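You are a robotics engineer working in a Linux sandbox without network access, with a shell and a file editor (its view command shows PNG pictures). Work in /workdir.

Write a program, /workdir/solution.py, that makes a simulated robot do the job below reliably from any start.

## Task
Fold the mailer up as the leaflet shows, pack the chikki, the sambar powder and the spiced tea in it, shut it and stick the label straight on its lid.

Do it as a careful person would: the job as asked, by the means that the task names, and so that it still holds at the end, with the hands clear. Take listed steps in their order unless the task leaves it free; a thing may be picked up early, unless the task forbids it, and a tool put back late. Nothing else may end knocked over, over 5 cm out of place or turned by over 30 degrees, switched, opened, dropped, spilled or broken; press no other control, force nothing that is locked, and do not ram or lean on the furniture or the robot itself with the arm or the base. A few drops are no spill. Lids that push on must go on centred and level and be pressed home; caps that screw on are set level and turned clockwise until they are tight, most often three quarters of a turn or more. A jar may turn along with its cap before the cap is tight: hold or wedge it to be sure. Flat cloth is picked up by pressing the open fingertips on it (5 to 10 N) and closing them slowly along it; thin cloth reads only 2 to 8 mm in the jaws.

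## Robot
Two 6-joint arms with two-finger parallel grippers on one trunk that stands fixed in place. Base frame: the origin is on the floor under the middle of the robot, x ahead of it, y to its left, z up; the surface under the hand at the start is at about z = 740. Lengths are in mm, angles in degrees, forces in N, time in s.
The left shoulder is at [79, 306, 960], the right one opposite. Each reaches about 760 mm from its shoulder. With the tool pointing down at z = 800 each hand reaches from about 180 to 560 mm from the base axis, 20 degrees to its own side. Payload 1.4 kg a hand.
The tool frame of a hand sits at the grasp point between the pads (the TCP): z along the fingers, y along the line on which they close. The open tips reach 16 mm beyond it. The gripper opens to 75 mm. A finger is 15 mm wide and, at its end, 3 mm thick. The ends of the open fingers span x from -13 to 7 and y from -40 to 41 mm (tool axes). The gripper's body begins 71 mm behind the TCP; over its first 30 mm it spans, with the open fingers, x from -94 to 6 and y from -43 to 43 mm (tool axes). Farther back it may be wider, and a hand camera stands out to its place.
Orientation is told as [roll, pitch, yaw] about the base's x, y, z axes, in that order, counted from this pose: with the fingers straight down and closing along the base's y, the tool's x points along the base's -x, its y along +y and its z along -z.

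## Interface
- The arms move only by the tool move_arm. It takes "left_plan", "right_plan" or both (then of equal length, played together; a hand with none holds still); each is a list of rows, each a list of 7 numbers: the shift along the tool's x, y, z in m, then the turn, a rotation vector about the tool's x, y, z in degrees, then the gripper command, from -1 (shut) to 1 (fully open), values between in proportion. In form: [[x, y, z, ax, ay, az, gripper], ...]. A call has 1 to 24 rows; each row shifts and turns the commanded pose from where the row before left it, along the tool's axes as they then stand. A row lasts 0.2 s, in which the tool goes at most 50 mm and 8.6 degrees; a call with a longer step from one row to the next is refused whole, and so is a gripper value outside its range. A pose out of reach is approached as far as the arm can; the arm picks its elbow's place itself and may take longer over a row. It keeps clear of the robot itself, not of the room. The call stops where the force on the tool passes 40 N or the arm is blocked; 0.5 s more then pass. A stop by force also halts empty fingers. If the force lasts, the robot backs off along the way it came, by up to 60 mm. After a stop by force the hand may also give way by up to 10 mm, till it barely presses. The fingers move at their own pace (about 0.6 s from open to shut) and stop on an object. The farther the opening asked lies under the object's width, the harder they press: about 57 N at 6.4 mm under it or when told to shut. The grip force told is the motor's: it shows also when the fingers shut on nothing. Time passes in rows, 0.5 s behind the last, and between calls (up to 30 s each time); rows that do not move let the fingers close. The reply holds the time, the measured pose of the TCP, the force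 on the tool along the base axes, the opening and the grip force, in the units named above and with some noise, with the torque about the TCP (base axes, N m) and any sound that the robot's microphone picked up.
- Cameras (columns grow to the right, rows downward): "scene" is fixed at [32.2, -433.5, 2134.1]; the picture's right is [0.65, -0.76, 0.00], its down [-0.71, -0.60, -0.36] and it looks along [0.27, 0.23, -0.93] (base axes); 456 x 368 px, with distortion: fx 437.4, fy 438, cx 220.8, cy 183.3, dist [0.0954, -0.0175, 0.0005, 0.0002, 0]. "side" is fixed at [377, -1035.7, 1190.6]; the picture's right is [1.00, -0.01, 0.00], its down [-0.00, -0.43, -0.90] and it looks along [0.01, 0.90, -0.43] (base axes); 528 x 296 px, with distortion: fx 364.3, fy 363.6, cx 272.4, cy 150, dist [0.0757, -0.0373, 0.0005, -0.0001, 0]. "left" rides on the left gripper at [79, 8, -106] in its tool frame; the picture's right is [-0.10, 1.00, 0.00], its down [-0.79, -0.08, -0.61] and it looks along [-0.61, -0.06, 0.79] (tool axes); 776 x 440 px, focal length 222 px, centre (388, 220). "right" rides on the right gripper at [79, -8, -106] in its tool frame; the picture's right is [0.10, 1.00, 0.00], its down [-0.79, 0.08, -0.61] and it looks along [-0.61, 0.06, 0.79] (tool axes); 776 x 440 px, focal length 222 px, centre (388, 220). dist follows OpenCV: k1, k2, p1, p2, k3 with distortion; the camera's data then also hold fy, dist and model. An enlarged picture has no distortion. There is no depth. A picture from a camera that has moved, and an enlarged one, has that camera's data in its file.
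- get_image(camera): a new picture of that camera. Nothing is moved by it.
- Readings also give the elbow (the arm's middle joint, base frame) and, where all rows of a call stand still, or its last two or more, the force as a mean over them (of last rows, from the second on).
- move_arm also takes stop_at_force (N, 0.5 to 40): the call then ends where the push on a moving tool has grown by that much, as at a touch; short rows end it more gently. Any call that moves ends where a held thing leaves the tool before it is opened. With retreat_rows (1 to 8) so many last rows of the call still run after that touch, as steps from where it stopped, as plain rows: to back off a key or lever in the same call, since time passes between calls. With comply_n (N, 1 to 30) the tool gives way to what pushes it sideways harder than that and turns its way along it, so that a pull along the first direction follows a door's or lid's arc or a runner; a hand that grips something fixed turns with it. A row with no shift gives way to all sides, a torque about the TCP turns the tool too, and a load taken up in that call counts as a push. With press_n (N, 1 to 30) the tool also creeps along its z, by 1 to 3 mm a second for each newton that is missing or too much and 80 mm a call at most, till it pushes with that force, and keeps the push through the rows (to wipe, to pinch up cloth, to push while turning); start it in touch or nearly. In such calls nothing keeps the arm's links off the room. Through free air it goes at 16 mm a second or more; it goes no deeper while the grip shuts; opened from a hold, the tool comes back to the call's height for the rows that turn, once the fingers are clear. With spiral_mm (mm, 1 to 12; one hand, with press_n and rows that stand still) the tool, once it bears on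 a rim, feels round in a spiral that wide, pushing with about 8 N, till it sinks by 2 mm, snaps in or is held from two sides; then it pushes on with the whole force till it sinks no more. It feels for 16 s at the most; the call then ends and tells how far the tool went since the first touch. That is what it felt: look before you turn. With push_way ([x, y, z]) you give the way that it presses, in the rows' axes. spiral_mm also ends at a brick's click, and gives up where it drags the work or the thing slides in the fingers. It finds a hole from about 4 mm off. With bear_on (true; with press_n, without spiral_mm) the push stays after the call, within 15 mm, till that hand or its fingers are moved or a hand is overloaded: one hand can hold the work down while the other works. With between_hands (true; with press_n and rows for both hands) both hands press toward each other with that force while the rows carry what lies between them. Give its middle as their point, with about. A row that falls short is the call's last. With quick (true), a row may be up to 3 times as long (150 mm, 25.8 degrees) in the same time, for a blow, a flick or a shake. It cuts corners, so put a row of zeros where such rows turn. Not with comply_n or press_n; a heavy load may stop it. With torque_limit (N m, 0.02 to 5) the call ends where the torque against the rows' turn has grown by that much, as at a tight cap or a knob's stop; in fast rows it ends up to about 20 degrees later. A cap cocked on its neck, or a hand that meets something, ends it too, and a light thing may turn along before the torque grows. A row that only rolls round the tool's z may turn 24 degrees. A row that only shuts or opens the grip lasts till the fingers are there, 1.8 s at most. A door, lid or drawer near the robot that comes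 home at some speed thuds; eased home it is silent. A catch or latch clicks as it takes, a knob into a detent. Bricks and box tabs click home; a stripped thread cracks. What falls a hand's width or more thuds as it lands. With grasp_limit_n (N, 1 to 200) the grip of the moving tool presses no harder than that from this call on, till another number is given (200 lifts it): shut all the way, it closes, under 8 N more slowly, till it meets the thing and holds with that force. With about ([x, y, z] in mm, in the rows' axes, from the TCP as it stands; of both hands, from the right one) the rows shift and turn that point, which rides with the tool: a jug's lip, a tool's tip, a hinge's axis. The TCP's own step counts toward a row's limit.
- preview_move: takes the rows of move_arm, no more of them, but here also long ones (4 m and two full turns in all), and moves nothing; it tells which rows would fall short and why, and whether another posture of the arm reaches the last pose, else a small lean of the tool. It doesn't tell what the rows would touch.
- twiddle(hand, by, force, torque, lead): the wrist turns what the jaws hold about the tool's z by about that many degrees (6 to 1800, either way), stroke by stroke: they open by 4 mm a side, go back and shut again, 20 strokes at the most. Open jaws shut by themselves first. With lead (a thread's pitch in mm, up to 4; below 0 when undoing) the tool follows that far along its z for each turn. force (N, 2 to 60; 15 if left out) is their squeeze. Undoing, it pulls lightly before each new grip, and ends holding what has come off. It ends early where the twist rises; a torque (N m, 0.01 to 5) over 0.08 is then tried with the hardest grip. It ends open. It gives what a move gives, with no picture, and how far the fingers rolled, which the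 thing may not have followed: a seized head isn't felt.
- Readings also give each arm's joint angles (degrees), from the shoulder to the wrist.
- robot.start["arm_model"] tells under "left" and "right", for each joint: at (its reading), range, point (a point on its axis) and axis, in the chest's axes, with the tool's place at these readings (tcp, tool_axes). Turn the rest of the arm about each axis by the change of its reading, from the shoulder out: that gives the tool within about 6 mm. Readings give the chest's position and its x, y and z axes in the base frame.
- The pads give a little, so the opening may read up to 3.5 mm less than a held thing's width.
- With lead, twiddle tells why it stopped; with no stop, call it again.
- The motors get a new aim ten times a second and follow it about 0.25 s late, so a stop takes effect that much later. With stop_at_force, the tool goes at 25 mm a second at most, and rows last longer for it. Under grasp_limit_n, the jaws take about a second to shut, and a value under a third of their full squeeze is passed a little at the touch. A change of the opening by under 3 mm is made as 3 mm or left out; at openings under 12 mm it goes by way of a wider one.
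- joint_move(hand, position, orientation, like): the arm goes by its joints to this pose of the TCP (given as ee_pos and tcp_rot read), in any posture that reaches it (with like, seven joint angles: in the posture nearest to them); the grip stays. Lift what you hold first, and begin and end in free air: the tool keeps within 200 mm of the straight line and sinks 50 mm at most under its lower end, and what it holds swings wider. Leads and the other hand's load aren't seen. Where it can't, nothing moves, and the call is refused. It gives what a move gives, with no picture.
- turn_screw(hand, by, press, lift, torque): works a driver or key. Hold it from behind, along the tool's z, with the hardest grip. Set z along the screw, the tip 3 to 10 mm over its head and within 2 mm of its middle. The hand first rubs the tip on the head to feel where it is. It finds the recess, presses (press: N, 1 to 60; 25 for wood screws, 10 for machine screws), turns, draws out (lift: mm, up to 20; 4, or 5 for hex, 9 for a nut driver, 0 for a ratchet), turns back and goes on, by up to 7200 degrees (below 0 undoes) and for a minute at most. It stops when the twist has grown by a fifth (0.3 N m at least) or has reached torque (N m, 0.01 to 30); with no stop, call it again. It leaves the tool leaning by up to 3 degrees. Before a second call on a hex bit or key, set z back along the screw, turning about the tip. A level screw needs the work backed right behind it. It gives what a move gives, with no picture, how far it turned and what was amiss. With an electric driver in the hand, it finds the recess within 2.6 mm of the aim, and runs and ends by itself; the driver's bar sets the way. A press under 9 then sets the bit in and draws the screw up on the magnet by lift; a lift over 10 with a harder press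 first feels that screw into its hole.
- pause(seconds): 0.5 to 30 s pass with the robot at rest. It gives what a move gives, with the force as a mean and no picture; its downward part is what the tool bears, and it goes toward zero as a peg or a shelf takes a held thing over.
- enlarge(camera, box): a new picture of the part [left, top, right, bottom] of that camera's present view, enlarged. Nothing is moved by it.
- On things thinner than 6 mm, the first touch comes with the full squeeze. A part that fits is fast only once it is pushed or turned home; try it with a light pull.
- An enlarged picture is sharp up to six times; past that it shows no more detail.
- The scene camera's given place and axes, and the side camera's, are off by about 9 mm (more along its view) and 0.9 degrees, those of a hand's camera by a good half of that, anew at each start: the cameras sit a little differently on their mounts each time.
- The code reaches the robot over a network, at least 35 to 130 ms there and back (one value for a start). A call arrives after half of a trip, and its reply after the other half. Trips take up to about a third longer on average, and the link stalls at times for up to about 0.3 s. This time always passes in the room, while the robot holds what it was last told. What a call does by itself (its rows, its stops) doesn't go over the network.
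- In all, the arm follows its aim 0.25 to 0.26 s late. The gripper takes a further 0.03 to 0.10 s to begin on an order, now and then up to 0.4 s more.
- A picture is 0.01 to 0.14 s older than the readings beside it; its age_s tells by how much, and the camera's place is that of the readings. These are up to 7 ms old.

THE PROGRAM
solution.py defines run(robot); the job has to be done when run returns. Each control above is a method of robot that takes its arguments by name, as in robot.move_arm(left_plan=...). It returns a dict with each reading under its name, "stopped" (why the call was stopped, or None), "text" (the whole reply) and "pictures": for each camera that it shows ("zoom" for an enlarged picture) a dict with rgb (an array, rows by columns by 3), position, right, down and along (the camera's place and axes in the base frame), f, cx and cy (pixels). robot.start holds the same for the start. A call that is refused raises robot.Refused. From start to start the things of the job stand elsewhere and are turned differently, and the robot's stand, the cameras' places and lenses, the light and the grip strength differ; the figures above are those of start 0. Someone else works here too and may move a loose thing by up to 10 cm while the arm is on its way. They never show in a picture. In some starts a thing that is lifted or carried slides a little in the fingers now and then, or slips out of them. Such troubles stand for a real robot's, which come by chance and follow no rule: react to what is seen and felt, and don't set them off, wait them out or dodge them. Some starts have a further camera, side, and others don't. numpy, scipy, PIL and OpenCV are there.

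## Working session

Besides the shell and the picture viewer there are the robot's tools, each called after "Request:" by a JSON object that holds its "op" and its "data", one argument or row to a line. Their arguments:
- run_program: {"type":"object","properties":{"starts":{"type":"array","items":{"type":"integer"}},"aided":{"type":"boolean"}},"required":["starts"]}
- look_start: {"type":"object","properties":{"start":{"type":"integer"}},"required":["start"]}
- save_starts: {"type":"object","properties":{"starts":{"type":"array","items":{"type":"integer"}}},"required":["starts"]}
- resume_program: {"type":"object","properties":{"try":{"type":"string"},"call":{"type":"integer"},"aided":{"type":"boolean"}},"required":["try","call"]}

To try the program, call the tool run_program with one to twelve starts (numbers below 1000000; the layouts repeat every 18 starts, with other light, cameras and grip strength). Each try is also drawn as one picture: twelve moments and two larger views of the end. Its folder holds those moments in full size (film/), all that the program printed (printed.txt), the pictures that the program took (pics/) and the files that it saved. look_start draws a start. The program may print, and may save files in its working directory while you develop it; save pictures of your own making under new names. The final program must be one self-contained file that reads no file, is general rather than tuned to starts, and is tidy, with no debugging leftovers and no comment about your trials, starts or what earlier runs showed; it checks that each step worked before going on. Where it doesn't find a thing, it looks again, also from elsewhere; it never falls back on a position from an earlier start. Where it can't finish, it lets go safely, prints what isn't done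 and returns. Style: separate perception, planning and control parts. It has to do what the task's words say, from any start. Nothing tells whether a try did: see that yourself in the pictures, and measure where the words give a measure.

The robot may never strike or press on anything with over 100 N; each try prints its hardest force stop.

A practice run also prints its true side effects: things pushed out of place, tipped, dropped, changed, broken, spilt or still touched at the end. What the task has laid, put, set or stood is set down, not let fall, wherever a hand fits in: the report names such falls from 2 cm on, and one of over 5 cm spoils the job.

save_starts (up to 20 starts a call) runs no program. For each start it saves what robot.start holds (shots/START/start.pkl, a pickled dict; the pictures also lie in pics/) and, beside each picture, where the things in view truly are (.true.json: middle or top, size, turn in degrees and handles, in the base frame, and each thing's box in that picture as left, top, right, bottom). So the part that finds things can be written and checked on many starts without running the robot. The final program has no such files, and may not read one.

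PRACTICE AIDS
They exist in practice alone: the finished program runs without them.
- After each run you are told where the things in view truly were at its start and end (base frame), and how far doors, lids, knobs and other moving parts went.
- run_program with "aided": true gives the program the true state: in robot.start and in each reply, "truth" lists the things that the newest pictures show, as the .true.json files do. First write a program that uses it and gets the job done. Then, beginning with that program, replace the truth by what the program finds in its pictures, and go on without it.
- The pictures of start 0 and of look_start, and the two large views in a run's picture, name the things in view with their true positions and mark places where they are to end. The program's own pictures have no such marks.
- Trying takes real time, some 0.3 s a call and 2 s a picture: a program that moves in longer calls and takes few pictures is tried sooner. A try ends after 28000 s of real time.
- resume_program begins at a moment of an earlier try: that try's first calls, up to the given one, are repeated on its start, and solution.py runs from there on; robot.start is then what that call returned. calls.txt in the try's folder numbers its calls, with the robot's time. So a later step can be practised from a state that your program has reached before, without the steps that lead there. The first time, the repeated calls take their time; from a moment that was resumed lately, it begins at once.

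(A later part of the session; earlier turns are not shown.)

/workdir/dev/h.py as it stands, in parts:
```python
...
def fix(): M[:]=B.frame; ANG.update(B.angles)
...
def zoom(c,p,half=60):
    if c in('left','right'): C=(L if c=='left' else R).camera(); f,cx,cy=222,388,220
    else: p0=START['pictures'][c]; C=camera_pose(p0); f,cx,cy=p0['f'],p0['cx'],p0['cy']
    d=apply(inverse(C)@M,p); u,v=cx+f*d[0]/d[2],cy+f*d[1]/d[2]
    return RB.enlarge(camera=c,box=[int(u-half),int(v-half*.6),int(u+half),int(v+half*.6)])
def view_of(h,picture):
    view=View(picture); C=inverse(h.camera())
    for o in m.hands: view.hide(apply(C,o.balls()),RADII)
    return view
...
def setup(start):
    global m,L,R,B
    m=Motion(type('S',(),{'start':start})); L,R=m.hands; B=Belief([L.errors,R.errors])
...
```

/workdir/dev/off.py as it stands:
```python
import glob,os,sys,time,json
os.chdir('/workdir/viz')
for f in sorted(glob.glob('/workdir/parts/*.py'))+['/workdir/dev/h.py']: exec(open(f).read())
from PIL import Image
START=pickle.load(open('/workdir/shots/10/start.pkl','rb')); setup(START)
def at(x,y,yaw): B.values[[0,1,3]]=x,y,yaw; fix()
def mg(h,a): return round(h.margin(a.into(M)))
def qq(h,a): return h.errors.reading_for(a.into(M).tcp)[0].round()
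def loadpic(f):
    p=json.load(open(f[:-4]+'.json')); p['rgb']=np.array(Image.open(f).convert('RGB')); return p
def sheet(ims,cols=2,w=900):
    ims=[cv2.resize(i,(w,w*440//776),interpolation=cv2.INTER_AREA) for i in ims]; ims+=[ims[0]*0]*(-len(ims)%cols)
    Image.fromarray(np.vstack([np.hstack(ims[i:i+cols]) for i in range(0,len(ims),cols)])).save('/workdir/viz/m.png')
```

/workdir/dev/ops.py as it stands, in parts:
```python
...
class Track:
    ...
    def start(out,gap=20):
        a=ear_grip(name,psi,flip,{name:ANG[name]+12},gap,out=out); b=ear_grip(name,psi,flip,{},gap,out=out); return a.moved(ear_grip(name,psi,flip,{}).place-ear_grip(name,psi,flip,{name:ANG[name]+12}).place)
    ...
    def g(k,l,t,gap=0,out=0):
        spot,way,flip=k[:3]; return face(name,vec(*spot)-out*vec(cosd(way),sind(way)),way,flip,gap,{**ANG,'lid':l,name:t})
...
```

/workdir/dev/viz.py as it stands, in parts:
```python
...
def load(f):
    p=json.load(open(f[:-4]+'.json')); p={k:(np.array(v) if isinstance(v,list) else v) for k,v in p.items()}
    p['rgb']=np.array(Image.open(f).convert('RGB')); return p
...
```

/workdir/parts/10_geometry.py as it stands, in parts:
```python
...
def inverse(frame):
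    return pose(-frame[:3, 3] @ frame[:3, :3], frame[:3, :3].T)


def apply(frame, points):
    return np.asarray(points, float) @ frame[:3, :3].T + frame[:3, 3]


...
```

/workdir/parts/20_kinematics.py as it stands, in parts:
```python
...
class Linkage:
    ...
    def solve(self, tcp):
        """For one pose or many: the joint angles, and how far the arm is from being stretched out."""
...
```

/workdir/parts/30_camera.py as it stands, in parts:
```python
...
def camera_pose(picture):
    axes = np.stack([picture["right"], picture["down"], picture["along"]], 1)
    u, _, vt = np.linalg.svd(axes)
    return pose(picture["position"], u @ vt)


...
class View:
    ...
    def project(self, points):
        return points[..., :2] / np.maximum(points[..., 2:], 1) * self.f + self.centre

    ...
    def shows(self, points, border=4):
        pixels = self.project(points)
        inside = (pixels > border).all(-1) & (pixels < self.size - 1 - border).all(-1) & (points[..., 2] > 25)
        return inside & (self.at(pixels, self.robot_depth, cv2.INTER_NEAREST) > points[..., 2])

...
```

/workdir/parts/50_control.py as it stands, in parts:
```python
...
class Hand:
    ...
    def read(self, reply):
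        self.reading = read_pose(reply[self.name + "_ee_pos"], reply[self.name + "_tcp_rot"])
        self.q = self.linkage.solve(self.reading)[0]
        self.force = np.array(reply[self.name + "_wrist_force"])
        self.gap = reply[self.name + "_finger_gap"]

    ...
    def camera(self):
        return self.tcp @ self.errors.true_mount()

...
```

```bash
cd /workdir; for d in runs/081*; do echo $d $(stat -c %y $d/log.txt | cut -c12-19); done | sort -k2 | tr '\n' ' '; for s in 3 5 9 12; do echo; echo $s; cut -c1-190 runs/081_start$s/log.txt; done; grep -h -e "^#.. down" -e "^#.. 0" -e "^#.. end" runs/081_start[01]/log.txt | cut -c1-170
```

```text
runs/081_start3 14:54:22 runs/081_start5 14:55:35 runs/081_start9 14:55:46 runs/081_start8 14:56:14 runs/081_start4 14:56:20 runs/081_start11 14:56:22 runs/081_start2 14:56:24 runs/081_start0 14:56:30 runs/081_start1 14:57:00 runs/081_start7 14:57:01 runs/081_start6 14:57:07 runs/081_start12 14:57:11 
3
located (np.float64(370.0), np.float64(16.0), np.int64(-40))
survey (np.float64(0.7249077917019198), 381) E[403.3   4.  742.  -39.6]  T[389, -1, 741] y-39.0 t0 
survey (np.float64(0.7424400611552525), 409) E[394.5  -5.8 742.9 -40.6]  T[389, -1, 741] y-39.0 t0 
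#8 look  l q0.00/311/0 d [0. 0. 0.] E[394.5  -5.8 742.9 -40.6]  T[389, -1, 741] y-39.0 t0 
HALT lost

5
located (np.float64(376.0), np.float64(148.0), np.int64(-108))
survey (np.float64(0.7461339915424255), 404) E[ 373.3  142.5  738.4 -106.6]  T[373, 136, 741] y-107.0 t0 
survey (np.float64(0.6689606080107161), 444) E[ 375.3  138.7  740.1 -104.9]  T[373, 136, 741] y-107.0 t0 
#8 look  l q0.87/286/0 d [-1.2 -4.1 -0.8] E[ 378.1  138.2  739.3 -105.4]  T[373, 136, 741] y-107.0 t0 
tips left [ 32.4  18.  159.   -8.5]
#11 look  l q0.75/299/1 d [-30.3  14.2  -8.8] E[ 374.4  117.4  729.3 -104.1] o-=2 T[373, 136, 741] y-107.0 t0 
#13 look  l q0.87/317/0 d [ 19.4 -16.7  -1.9] E[ 387.6  125.9  728.5 -105.4] be+=2 o+=2 T[373, 136, 741] y-107.0 t0 
#16 look  r q0.78/235/0 d [ 8.  -0.8 -7. ] E[ 387.6  130.4  727.6 -105.4]  T[373, 136, 741] y-107.0 t0 
tips right [-22.2 -11.  -20.8  -7.8]
#19 look  r q0.78/286/0 d [ 3.8 -1.4 -2.1] E[ 388.2  133.1  727.9 -105.4]  T[373, 136, 741] y-107.0 t0 
#21 look  r q0.77/319/0 d [-0.3 -0.2 -1.7] E[ 386.7  134.3  728.6 -106.3]  T[373, 136, 741] y-107.0 t0 
best sambar powder l (20, 180) 4.22 4.22reach
best chikki r (0, 180) 2.93 2.93robot
best spiced tea r (10, 180) 3.39 3.39reach
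best label r (15, 45, 1) 3.83 3.83reach
best drag l (90, -15) 2.35 2.36base 2.35base
#33 look  l q0.84/244/0 d [-13.6  -3.1  -0.6] E[ 390.5  130.6  727.5 -107. ]  T[373, 136, 741] y-107.0 t0 
#34 None l aim [-4.8  2.  44.9] is [-4.8  2.  44.9] F [-0.  -0.3  1.7] o1 g74.9/0 stopped in row 1 (left hand): the force on the tool passed its limit at 40 N (the readings T[373, 136, 741] 
   TEXT stopped in row 1 (left hand): the force on the tool passed its limit at 40 N (the readings are from after the stop); the commanded pose is now the measured one | 
HALT stopped in row 1 (left hand): the force on the tool passed its limit at 40 N (the readings are from after the stop); the commanded pose is now the measured one

9
located (np.float64(358.0), np.float64(112.0), np.int64(-100))
survey (np.float64(0.7199464480445016), 419) E[ 366.   121.9  738.4 -101.2]  T[360, 124, 741] y-100.0 t0 
survey (np.float64(0.7626244607753393), 421) E[ 365.8  122.6  738.9 -100.9]  T[360, 124, 741] y-100.0 t0 
#8 look  l q0.90/276/0 d [ 2.1 -1.  -1.2] E[ 366.8  123.   738.4 -100.8]  T[360, 124, 741] y-100.0 t0 
tips left [  7.2  16.6 172.1  13.5]
#11 look  l q0.66/282/1 d [-33.7  18.7  -9.9] E[363.3 101.  726.4 -98.8] fe+=-2 w+=-3 T[360, 124, 741] y-100.0 t0 
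#13 look  l q0.78/321/0 d [ 23.  -21.4  -3.5] E[378.5 109.8 725.7 -99.5] be+=2 w+=-3 o+=2 be-=-3 o-=-2 T[360, 124, 741] y-100.0 t0 
#16 look  r q0.91/280/0 d [ 9.3  6.9 -1.8] E[375.5 110.9 725.1 -99. ] w+=-3 be-=-3 T[360, 124, 741] y-100.0 t0 
tips right [-24.3  27.4 -46.3  30.6]
#19 look  r q0.88/298/0 d [ 6.3 -2.3 -5.2] E[372.1 110.8 726.6 -99.8] w+=-4 T[360, 124, 741] y-100.0 t0 
#21 look  r q0.90/347/0 d [ 0.9 -0.1 -0.5] E[ 370.5  111.9  727.3 -100.6]  T[360, 124, 741] y-100.0 t0 
best sambar powder l (-30, 0) 2.53 2.53reach
best chikki r (10, 0) 2.04 2.04reach
best spiced tea r (-10, 0) 3.92 3.92reach
best label r (30, 45, -1) 4.28 4.28reach
best drag l (75, -15) 2.36 2.36base 2.36base
#33 look  l q0.71/257/0 d [-16.4   0.7  -1.6] E[ 374.1  108.1  726.5 -101.6]  T[360, 124, 741] y-100.0 t0 
#35 None l aim [-11.   -5.1  50.7] is [-11.   -5.1  50.7] F [0.4 0.9 1.7] o1 g74.9/0 stopped in row 11 (left hand): the force on the tool passed its limit at 40 N (the reading T[360, 123, 74
   TEXT stopped in row 11 (left hand): the force on the tool passed its limit at 40 N (the readings are from after the stop); the commanded pose is now the measured one | 
HALT stopped in row 11 (left hand): the force on the tool passed its limit at 40 N (the readings are from after the stop); the commanded pose is now the measured one

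12
located (np.float64(454.0), np.float64(94.0), np.int64(28))
survey (np.float64(0.6524210575876599), 442) E[460.2  85.3 737.5  27.2]  T[461, 86, 741] y27.0 t0 
survey (np.float64(0.7407967532219819), 397) E[461.6  84.5 739.   27.9]  T[461, 86, 741] y27.0 t0 
#8 look  l q0.76/247/0 d [-3.4  4.5 -4.1] E[466.3  82.4 737.5  27.2]  T[461, 86, 741] y27.0 t0 
tips left [  1.9 -15.4 -13.1 -11.6]
#11 look  l q0.84/260/0 d [-1.5  0.9 -0.3] E[465.4  83.3 739.8  27.3]  T[461, 86, 741] y27.0 t0 
#13 look  l q0.79/215/0 d [ 0.7  0.2 -0.8] E[465.4  83.1 739.8  27.2]  T[461, 86, 741] y27.0 t0 
#16 look  r q0.77/290/0 d [-1.3 -5.6 -3.2] E[465.8  85.  739.2  27.6]  T[461, 86, 741] y27.0 t0 
tips right [ -53.7 -199.3  -24.9   -6. ]
#19 look  r q0.55/335/1 d [ 23.9 -17.4 -15.2] E[459.2  98.9 736.3  27.4] front=2 flap=5 fe+=16 be+=-2 o+=7 t+=3 i+=2 fe-=-6 be-=-2 w-=-2 o-=-4 i-=-2 T[461, 86, 741] y27.0 t0 
#21 look  r q0.83/273/0 d [-19.9   3.2  10.4] E[469.1 104.2 737.2  27.6] back=-2 fe+=20 be+=-2 o+=8 t+=4 i+=3 fe-=-5 be-=-2 o-=-2 T[461, 86, 741] y27.0 t0 
best sambar powder l (-30, 0) 3.81 3.81reach
best chikki r (10, 180) 2.93 2.93reach
best spiced tea r (-10, 0) 3.65 3.65reach
best label r (45, 45, 1) 3.04 3.04reach
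best drag l (270, -15) 2.29 2.29base 2.30base
#33 look  l q0.76/250/0 d [-14.1  -0.4   0.1] E[474.7 101.7 737.3  27.7] fe+=17 fe-=-3 T[461, 86, 741] y27.0 t0 
#35 down l err [-1.6 -1.  -1.1] rot [0.2 0.2 0.1] off [-0.4 -1.5  0.5] F [-2.3  3.6  8.3] g75.0 T[461, 86, 741] y27.0 t0 
#36 0 l err [-2.6 -2.7 -0.9] rot [-0.3  0.3  0.1] off [ 0.9 -0.1  0.5] F [-0.4 -6.5  6.2] g74.8 T[461, 86, 741] y27.0 t0 
#37 0.5 l err [-6.4 -4.9 -1. ] rot [-0.9  1.  -1.1] off [4.1 2.3 0.5] F [-4.3 -0.6  6.2] g74.8 T[461, 87, 741] y27.0 t0 
#38 end l err [-5.4 -6.9 -0.5] rot [-1.7  1.3 -1.3] off [4.1 2.3 0.5] F [-0.  -3.   6.3] g74.8 T[461, 87, 741] y27.0 t0 
goal [474.6 126.7 737.3] 12.744552623555494
#40 look  l q0.76/244/0 d [ 9.6 17.2 -0. ] E[475.5 109.6 737.3  27.6] fe+=16 fe-=-3 T[461, 88, 741] y27.0 t0 
real s 117.40409445762634
#35 down r err [-0.5  2.2 -0.4] rot [-0.1 -0.1 -0.1] off [-0.4  2.   2.5] F [-0.7  1.5  6.5] g75.0 T[430, -55, 741] y-78.0 t0 
#36 0 r err [-1.7 -0.3  0.5] rot [-0.7  0.1  0.2] off [0.4 2.2 2.5] F [1.3 2.6 6.7] g75.0 T[429, -52, 741] y-78.0 t0 
#37 0.5 r err [ 0.6 -2.   0.3] rot [-1.3  0.3  0.2] off [0.1 3.2 2.5] F [2.9 1.7 7.9] g74.5 T[430, -48, 741] y-78.0 t0 
#38 end r err [ 4.1 -1.6 -0.8] rot [-1.5 -0.2 -0.1] off [0.1 3.2 2.5] F [ 2.6 -5.8  7.9] g75.0 T[430, -48, 741] y-78.0 t0 
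#35 down r err [ 0.3  0.8 -1.2] rot [-0.6 -0.3  0.1] off [-0.1  2.9  0.7] F [ 0.2 -0.4  7.7] g75.0 T[424, -67, 741] y-70.0 t0 
#36 0 r err [ 1.1 -3.2 -0.5] rot [-1.4  0.2  0.4] off [-0.6  4.5  0.7] F [ 3.  -0.3  7.7] g74.8 T[424, -64, 741] y-70.0 t0 
#37 0.5 r err [ 0.5 -5.2 -0.8] rot [-2.4  0.2  0.7] off [-0.9  7.1  0.7] F [ 3.9 -4.1 10.2] g74.8 T[425, -56, 741] y-71.0 t0 
#38 end r err [ 2.  -5.  -0.6] rot [-2.4 -0.3  0.3] off [-0.9  7.1  0.7] F [-0.3  0.8 10.9] g74.8 T[425, -56, 741] y-71.0 t0 
```

```bash
cd /workdir; cat > dev/t11.py <<'E'
exec(open('/workdir/dev/off.py').read())
for s in (7,8):
    D=pickle.load(open(f'/workdir/runs/081_start{s}/data.pkl','rb'))
    for d in D: print(s,d['n'],d.get('tag'),d['cam'],d['reply']['clock'],d['reply']['right_ee_pos'],[(d['truth'][k]['centre'],d['truth'][k]['yaw']) for k in ('label',) ],'label' in [t['name'] for t in d['reply'].get('truth',[])])
ims=[]
for s in (0,2,3,5,6,7,9,12):
    for f in sorted(glob.glob(f'/workdir/runs/081_start{s}/pics/*zoom.png')): ims.append(np.array(Image.open(f).convert('RGB')))
sheet(ims,4,450)
E
python3 dev/t11.py; grep -i -e moved -e someone runs/081_start7/*.txt | head
```

```text
7 2 None left 2.4 [308.6, -150.0, 1004.8] [([569.0, -173.0, 815.0], -84.0)] True
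7 3 None right 2.4 [308.6, -150.0, 1004.8] [([569.0, -173.0, 815.0], -84.0)] True
7 5 far left 5.1 [349.9, -299.1, 1014.9] [([569.0, -173.0, 815.0], -84.0)] True
7 6 far right 5.1 [349.9, -299.1, 1014.9] [([569.0, -173.0, 815.0], -84.0)] True
7 8 None left 7.5 [349.9, -298.8, 1014.7] [([569.0, -173.0, 815.0], -84.0)] True
7 11 None left 10.9 [349.9, -298.8, 1014.7] [([569.0, -173.0, 815.0], -84.0)] True
7 13 None left 14.4 [349.8, -298.8, 1014.7] [([569.0, -173.0, 815.0], -84.0)] True
7 16 None right 21.2 [329.2, 17.3, 815.8] [([569.0, -173.0, 815.0], -84.0)] True
7 19 None right 25.2 [332.3, 8.1, 834.8] [([569.0, -173.0, 815.0], -84.0)] True
7 21 None right 28.6 [324.4, 16.5, 833.9] [([569.0, -173.0, 815.0], -84.0)] True
7 24 sambar powder left 36.0 [296.3, -377.9, 964.8] [([569.0, -173.0, 815.0], -84.0)] True
7 26 chikki right 39.6 [590.7, -348.3, 818.6] [([569.0, -173.0, 815.0], -84.0)] True
7 28 spiced tea right 42.9 [464.7, -148.9, 816.5] [([560.0, -130.0, 815.0], -129.0)] True
7 30 label right 46.5 [483.0, -114.8, 849.9] [([560.0, -130.0, 815.0], -129.0)] True
7 33 None left 53.7 [298.1, -376.0, 964.7] [([560.0, -130.0, 815.0], -129.0)] True
7 40 None left 62.5 [298.2, -376.0, 964.7] [([560.0, -130.0, 815.0], -129.0)] True
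8 2 None left 1.5 [310.8, -148.3, 1005.3] [([551.0, -395.0, 815.0], -90.0)] True
8 3 None right 1.5 [310.8, -148.3, 1005.3] [([551.0, -395.0, 815.0], -90.0)] True
8 5 far left 3.7 [357.7, -296.5, 1015.6] [([551.0, -395.0, 815.0], -90.0)] True
8 6 far right 3.7 [357.7, -296.5, 1015.6] [([551.0, -395.0, 815.0], -90.0)] True
8 8 None left 7.4 [357.3, -297.0, 1014.9] [([551.0, -395.0, 815.0], -90.0)] True
8 11 None left 11.4 [357.3, -297.0, 1014.9] [([551.0, -395.0, 815.0], -90.0)] True
8 13 None left 14.8 [357.2, -297.0, 1014.8] [([551.0, -395.0, 815.0], -90.0)] True
8 16 None right 22.1 [379.0, -23.8, 809.7] [([551.0, -395.0, 815.0], -90.0)] True
8 19 None right 26.0 [379.1, -31.6, 835.2] [([551.0, -395.0, 815.0], -90.0)] True
8 21 None right 29.4 [374.0, -21.8, 834.1] [([551.0, -395.0, 815.0], -90.0)] True
8 24 sambar powder left 35.6 [302.2, -382.8, 966.1] [([551.0, -395.0, 815.0], -90.0)] True
8 26 chikki right 39.8 [402.3, -482.6, 822.7] [([551.0, -395.0, 815.0], -90.0)] True
8 29 spiced tea right 49.4 [583.6, -230.8, 820.3] [([563.0, -391.0, 815.0], -91.0)] True
8 32 label right 59.0 [494.2, -408.5, 860.0] [([551.0, -408.0, 815.0], -80.0)] True
8 35 None right 67.1 [387.9, -19.5, 801.9] [([551.0, -408.0, 815.0], -80.0)] True
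8 42 None right 76.0 [384.3, 3.2, 806.9] [([551.0, -408.0, 815.0], -80.0)] True
```

View /workdir/viz/m.png

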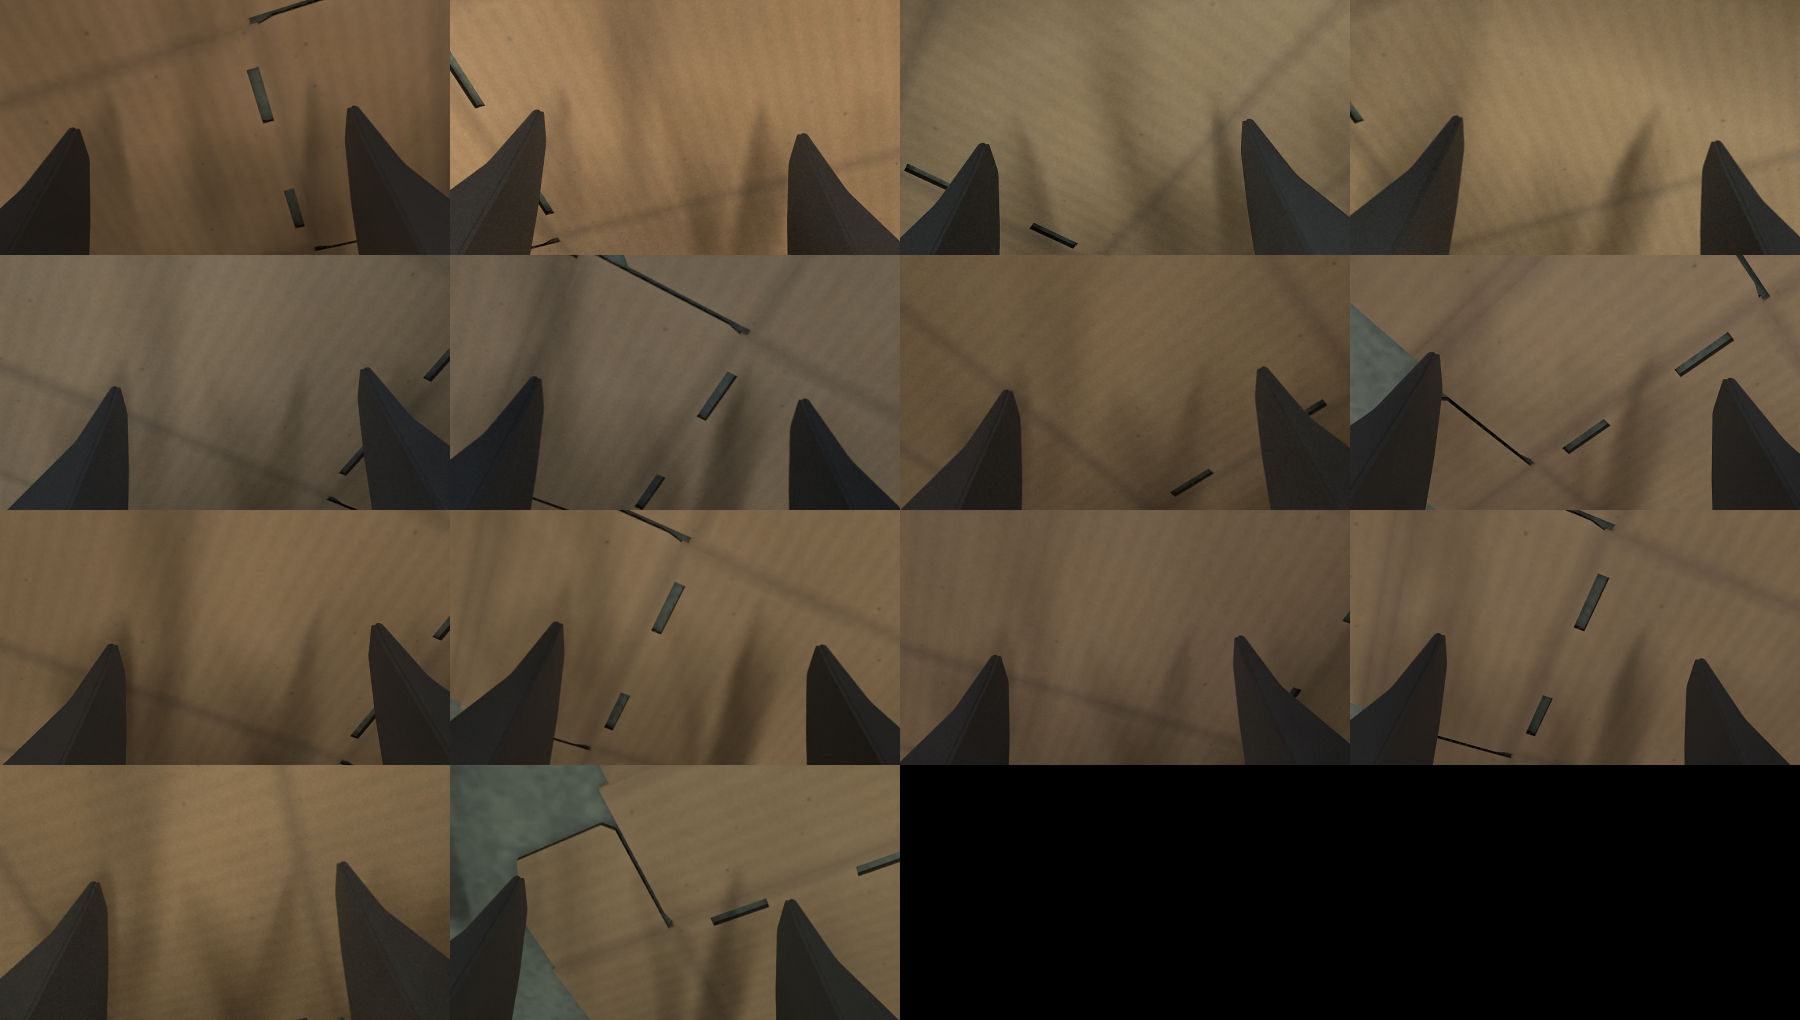

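```bash
cd /workdir; cat >> dev/off.py <<'E'
def load_run(r):
    global START
    s=int(r.split('start')[1]); D=pickle.load(open(f'/workdir/runs/{r}/data.pkl','rb')); return s,D
def use(d,st=None):
    st=st or d['state']; B.values[:]=st['values']; B.covariance[:]=st['cov']; L.errors.posture,R.errors.posture=st['postures']; fix()
    for h in m.hands: h.read(d['reply'])
    h=L if d['cam']=='left' else R; h.q=h.linkage.solve(camera_pose(d['pic'])@inverse(h.errors.mount))[0]; return h
E
cat > dev/t11.py <<'E'
exec(open('/workdir/dev/off.py').read())
ims=[]
for s in (2,5,7):
    _,D=load_run(f'081_start{s}'); setup(pickle.load(open(f'/workdir/shots/{s}/start.pkl','rb')))
    for d in D[:4]:
        h=use(d,D[-3]['state'] if s!=5 else D[4]['state']); v=view_of(h,d['pic']); g=np.mgrid[900:100:-3.,700:-700:-3.]; pts=apply(inverse(h.camera()),np.dstack([g[0],g[1],np.full(g[0].shape,740)]))
        ims.append(np.uint8(v.at(v.project(pts))*(0.3+0.7*v.shows(pts))[...,None]))
    for d in D:
        if d.get('tag') not in(None,'far'): ims.append(cv2.resize(d['pic']['rgb'],ims[0].shape[1::-1],interpolation=cv2.INTER_AREA))
Image.fromarray(np.vstack([np.hstack(ims[i:i+4]) for i in range(0,len(ims),4)])).save('/workdir/viz/m.png')
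E
python3 dev/t11.py
```

```text
(no output)
```

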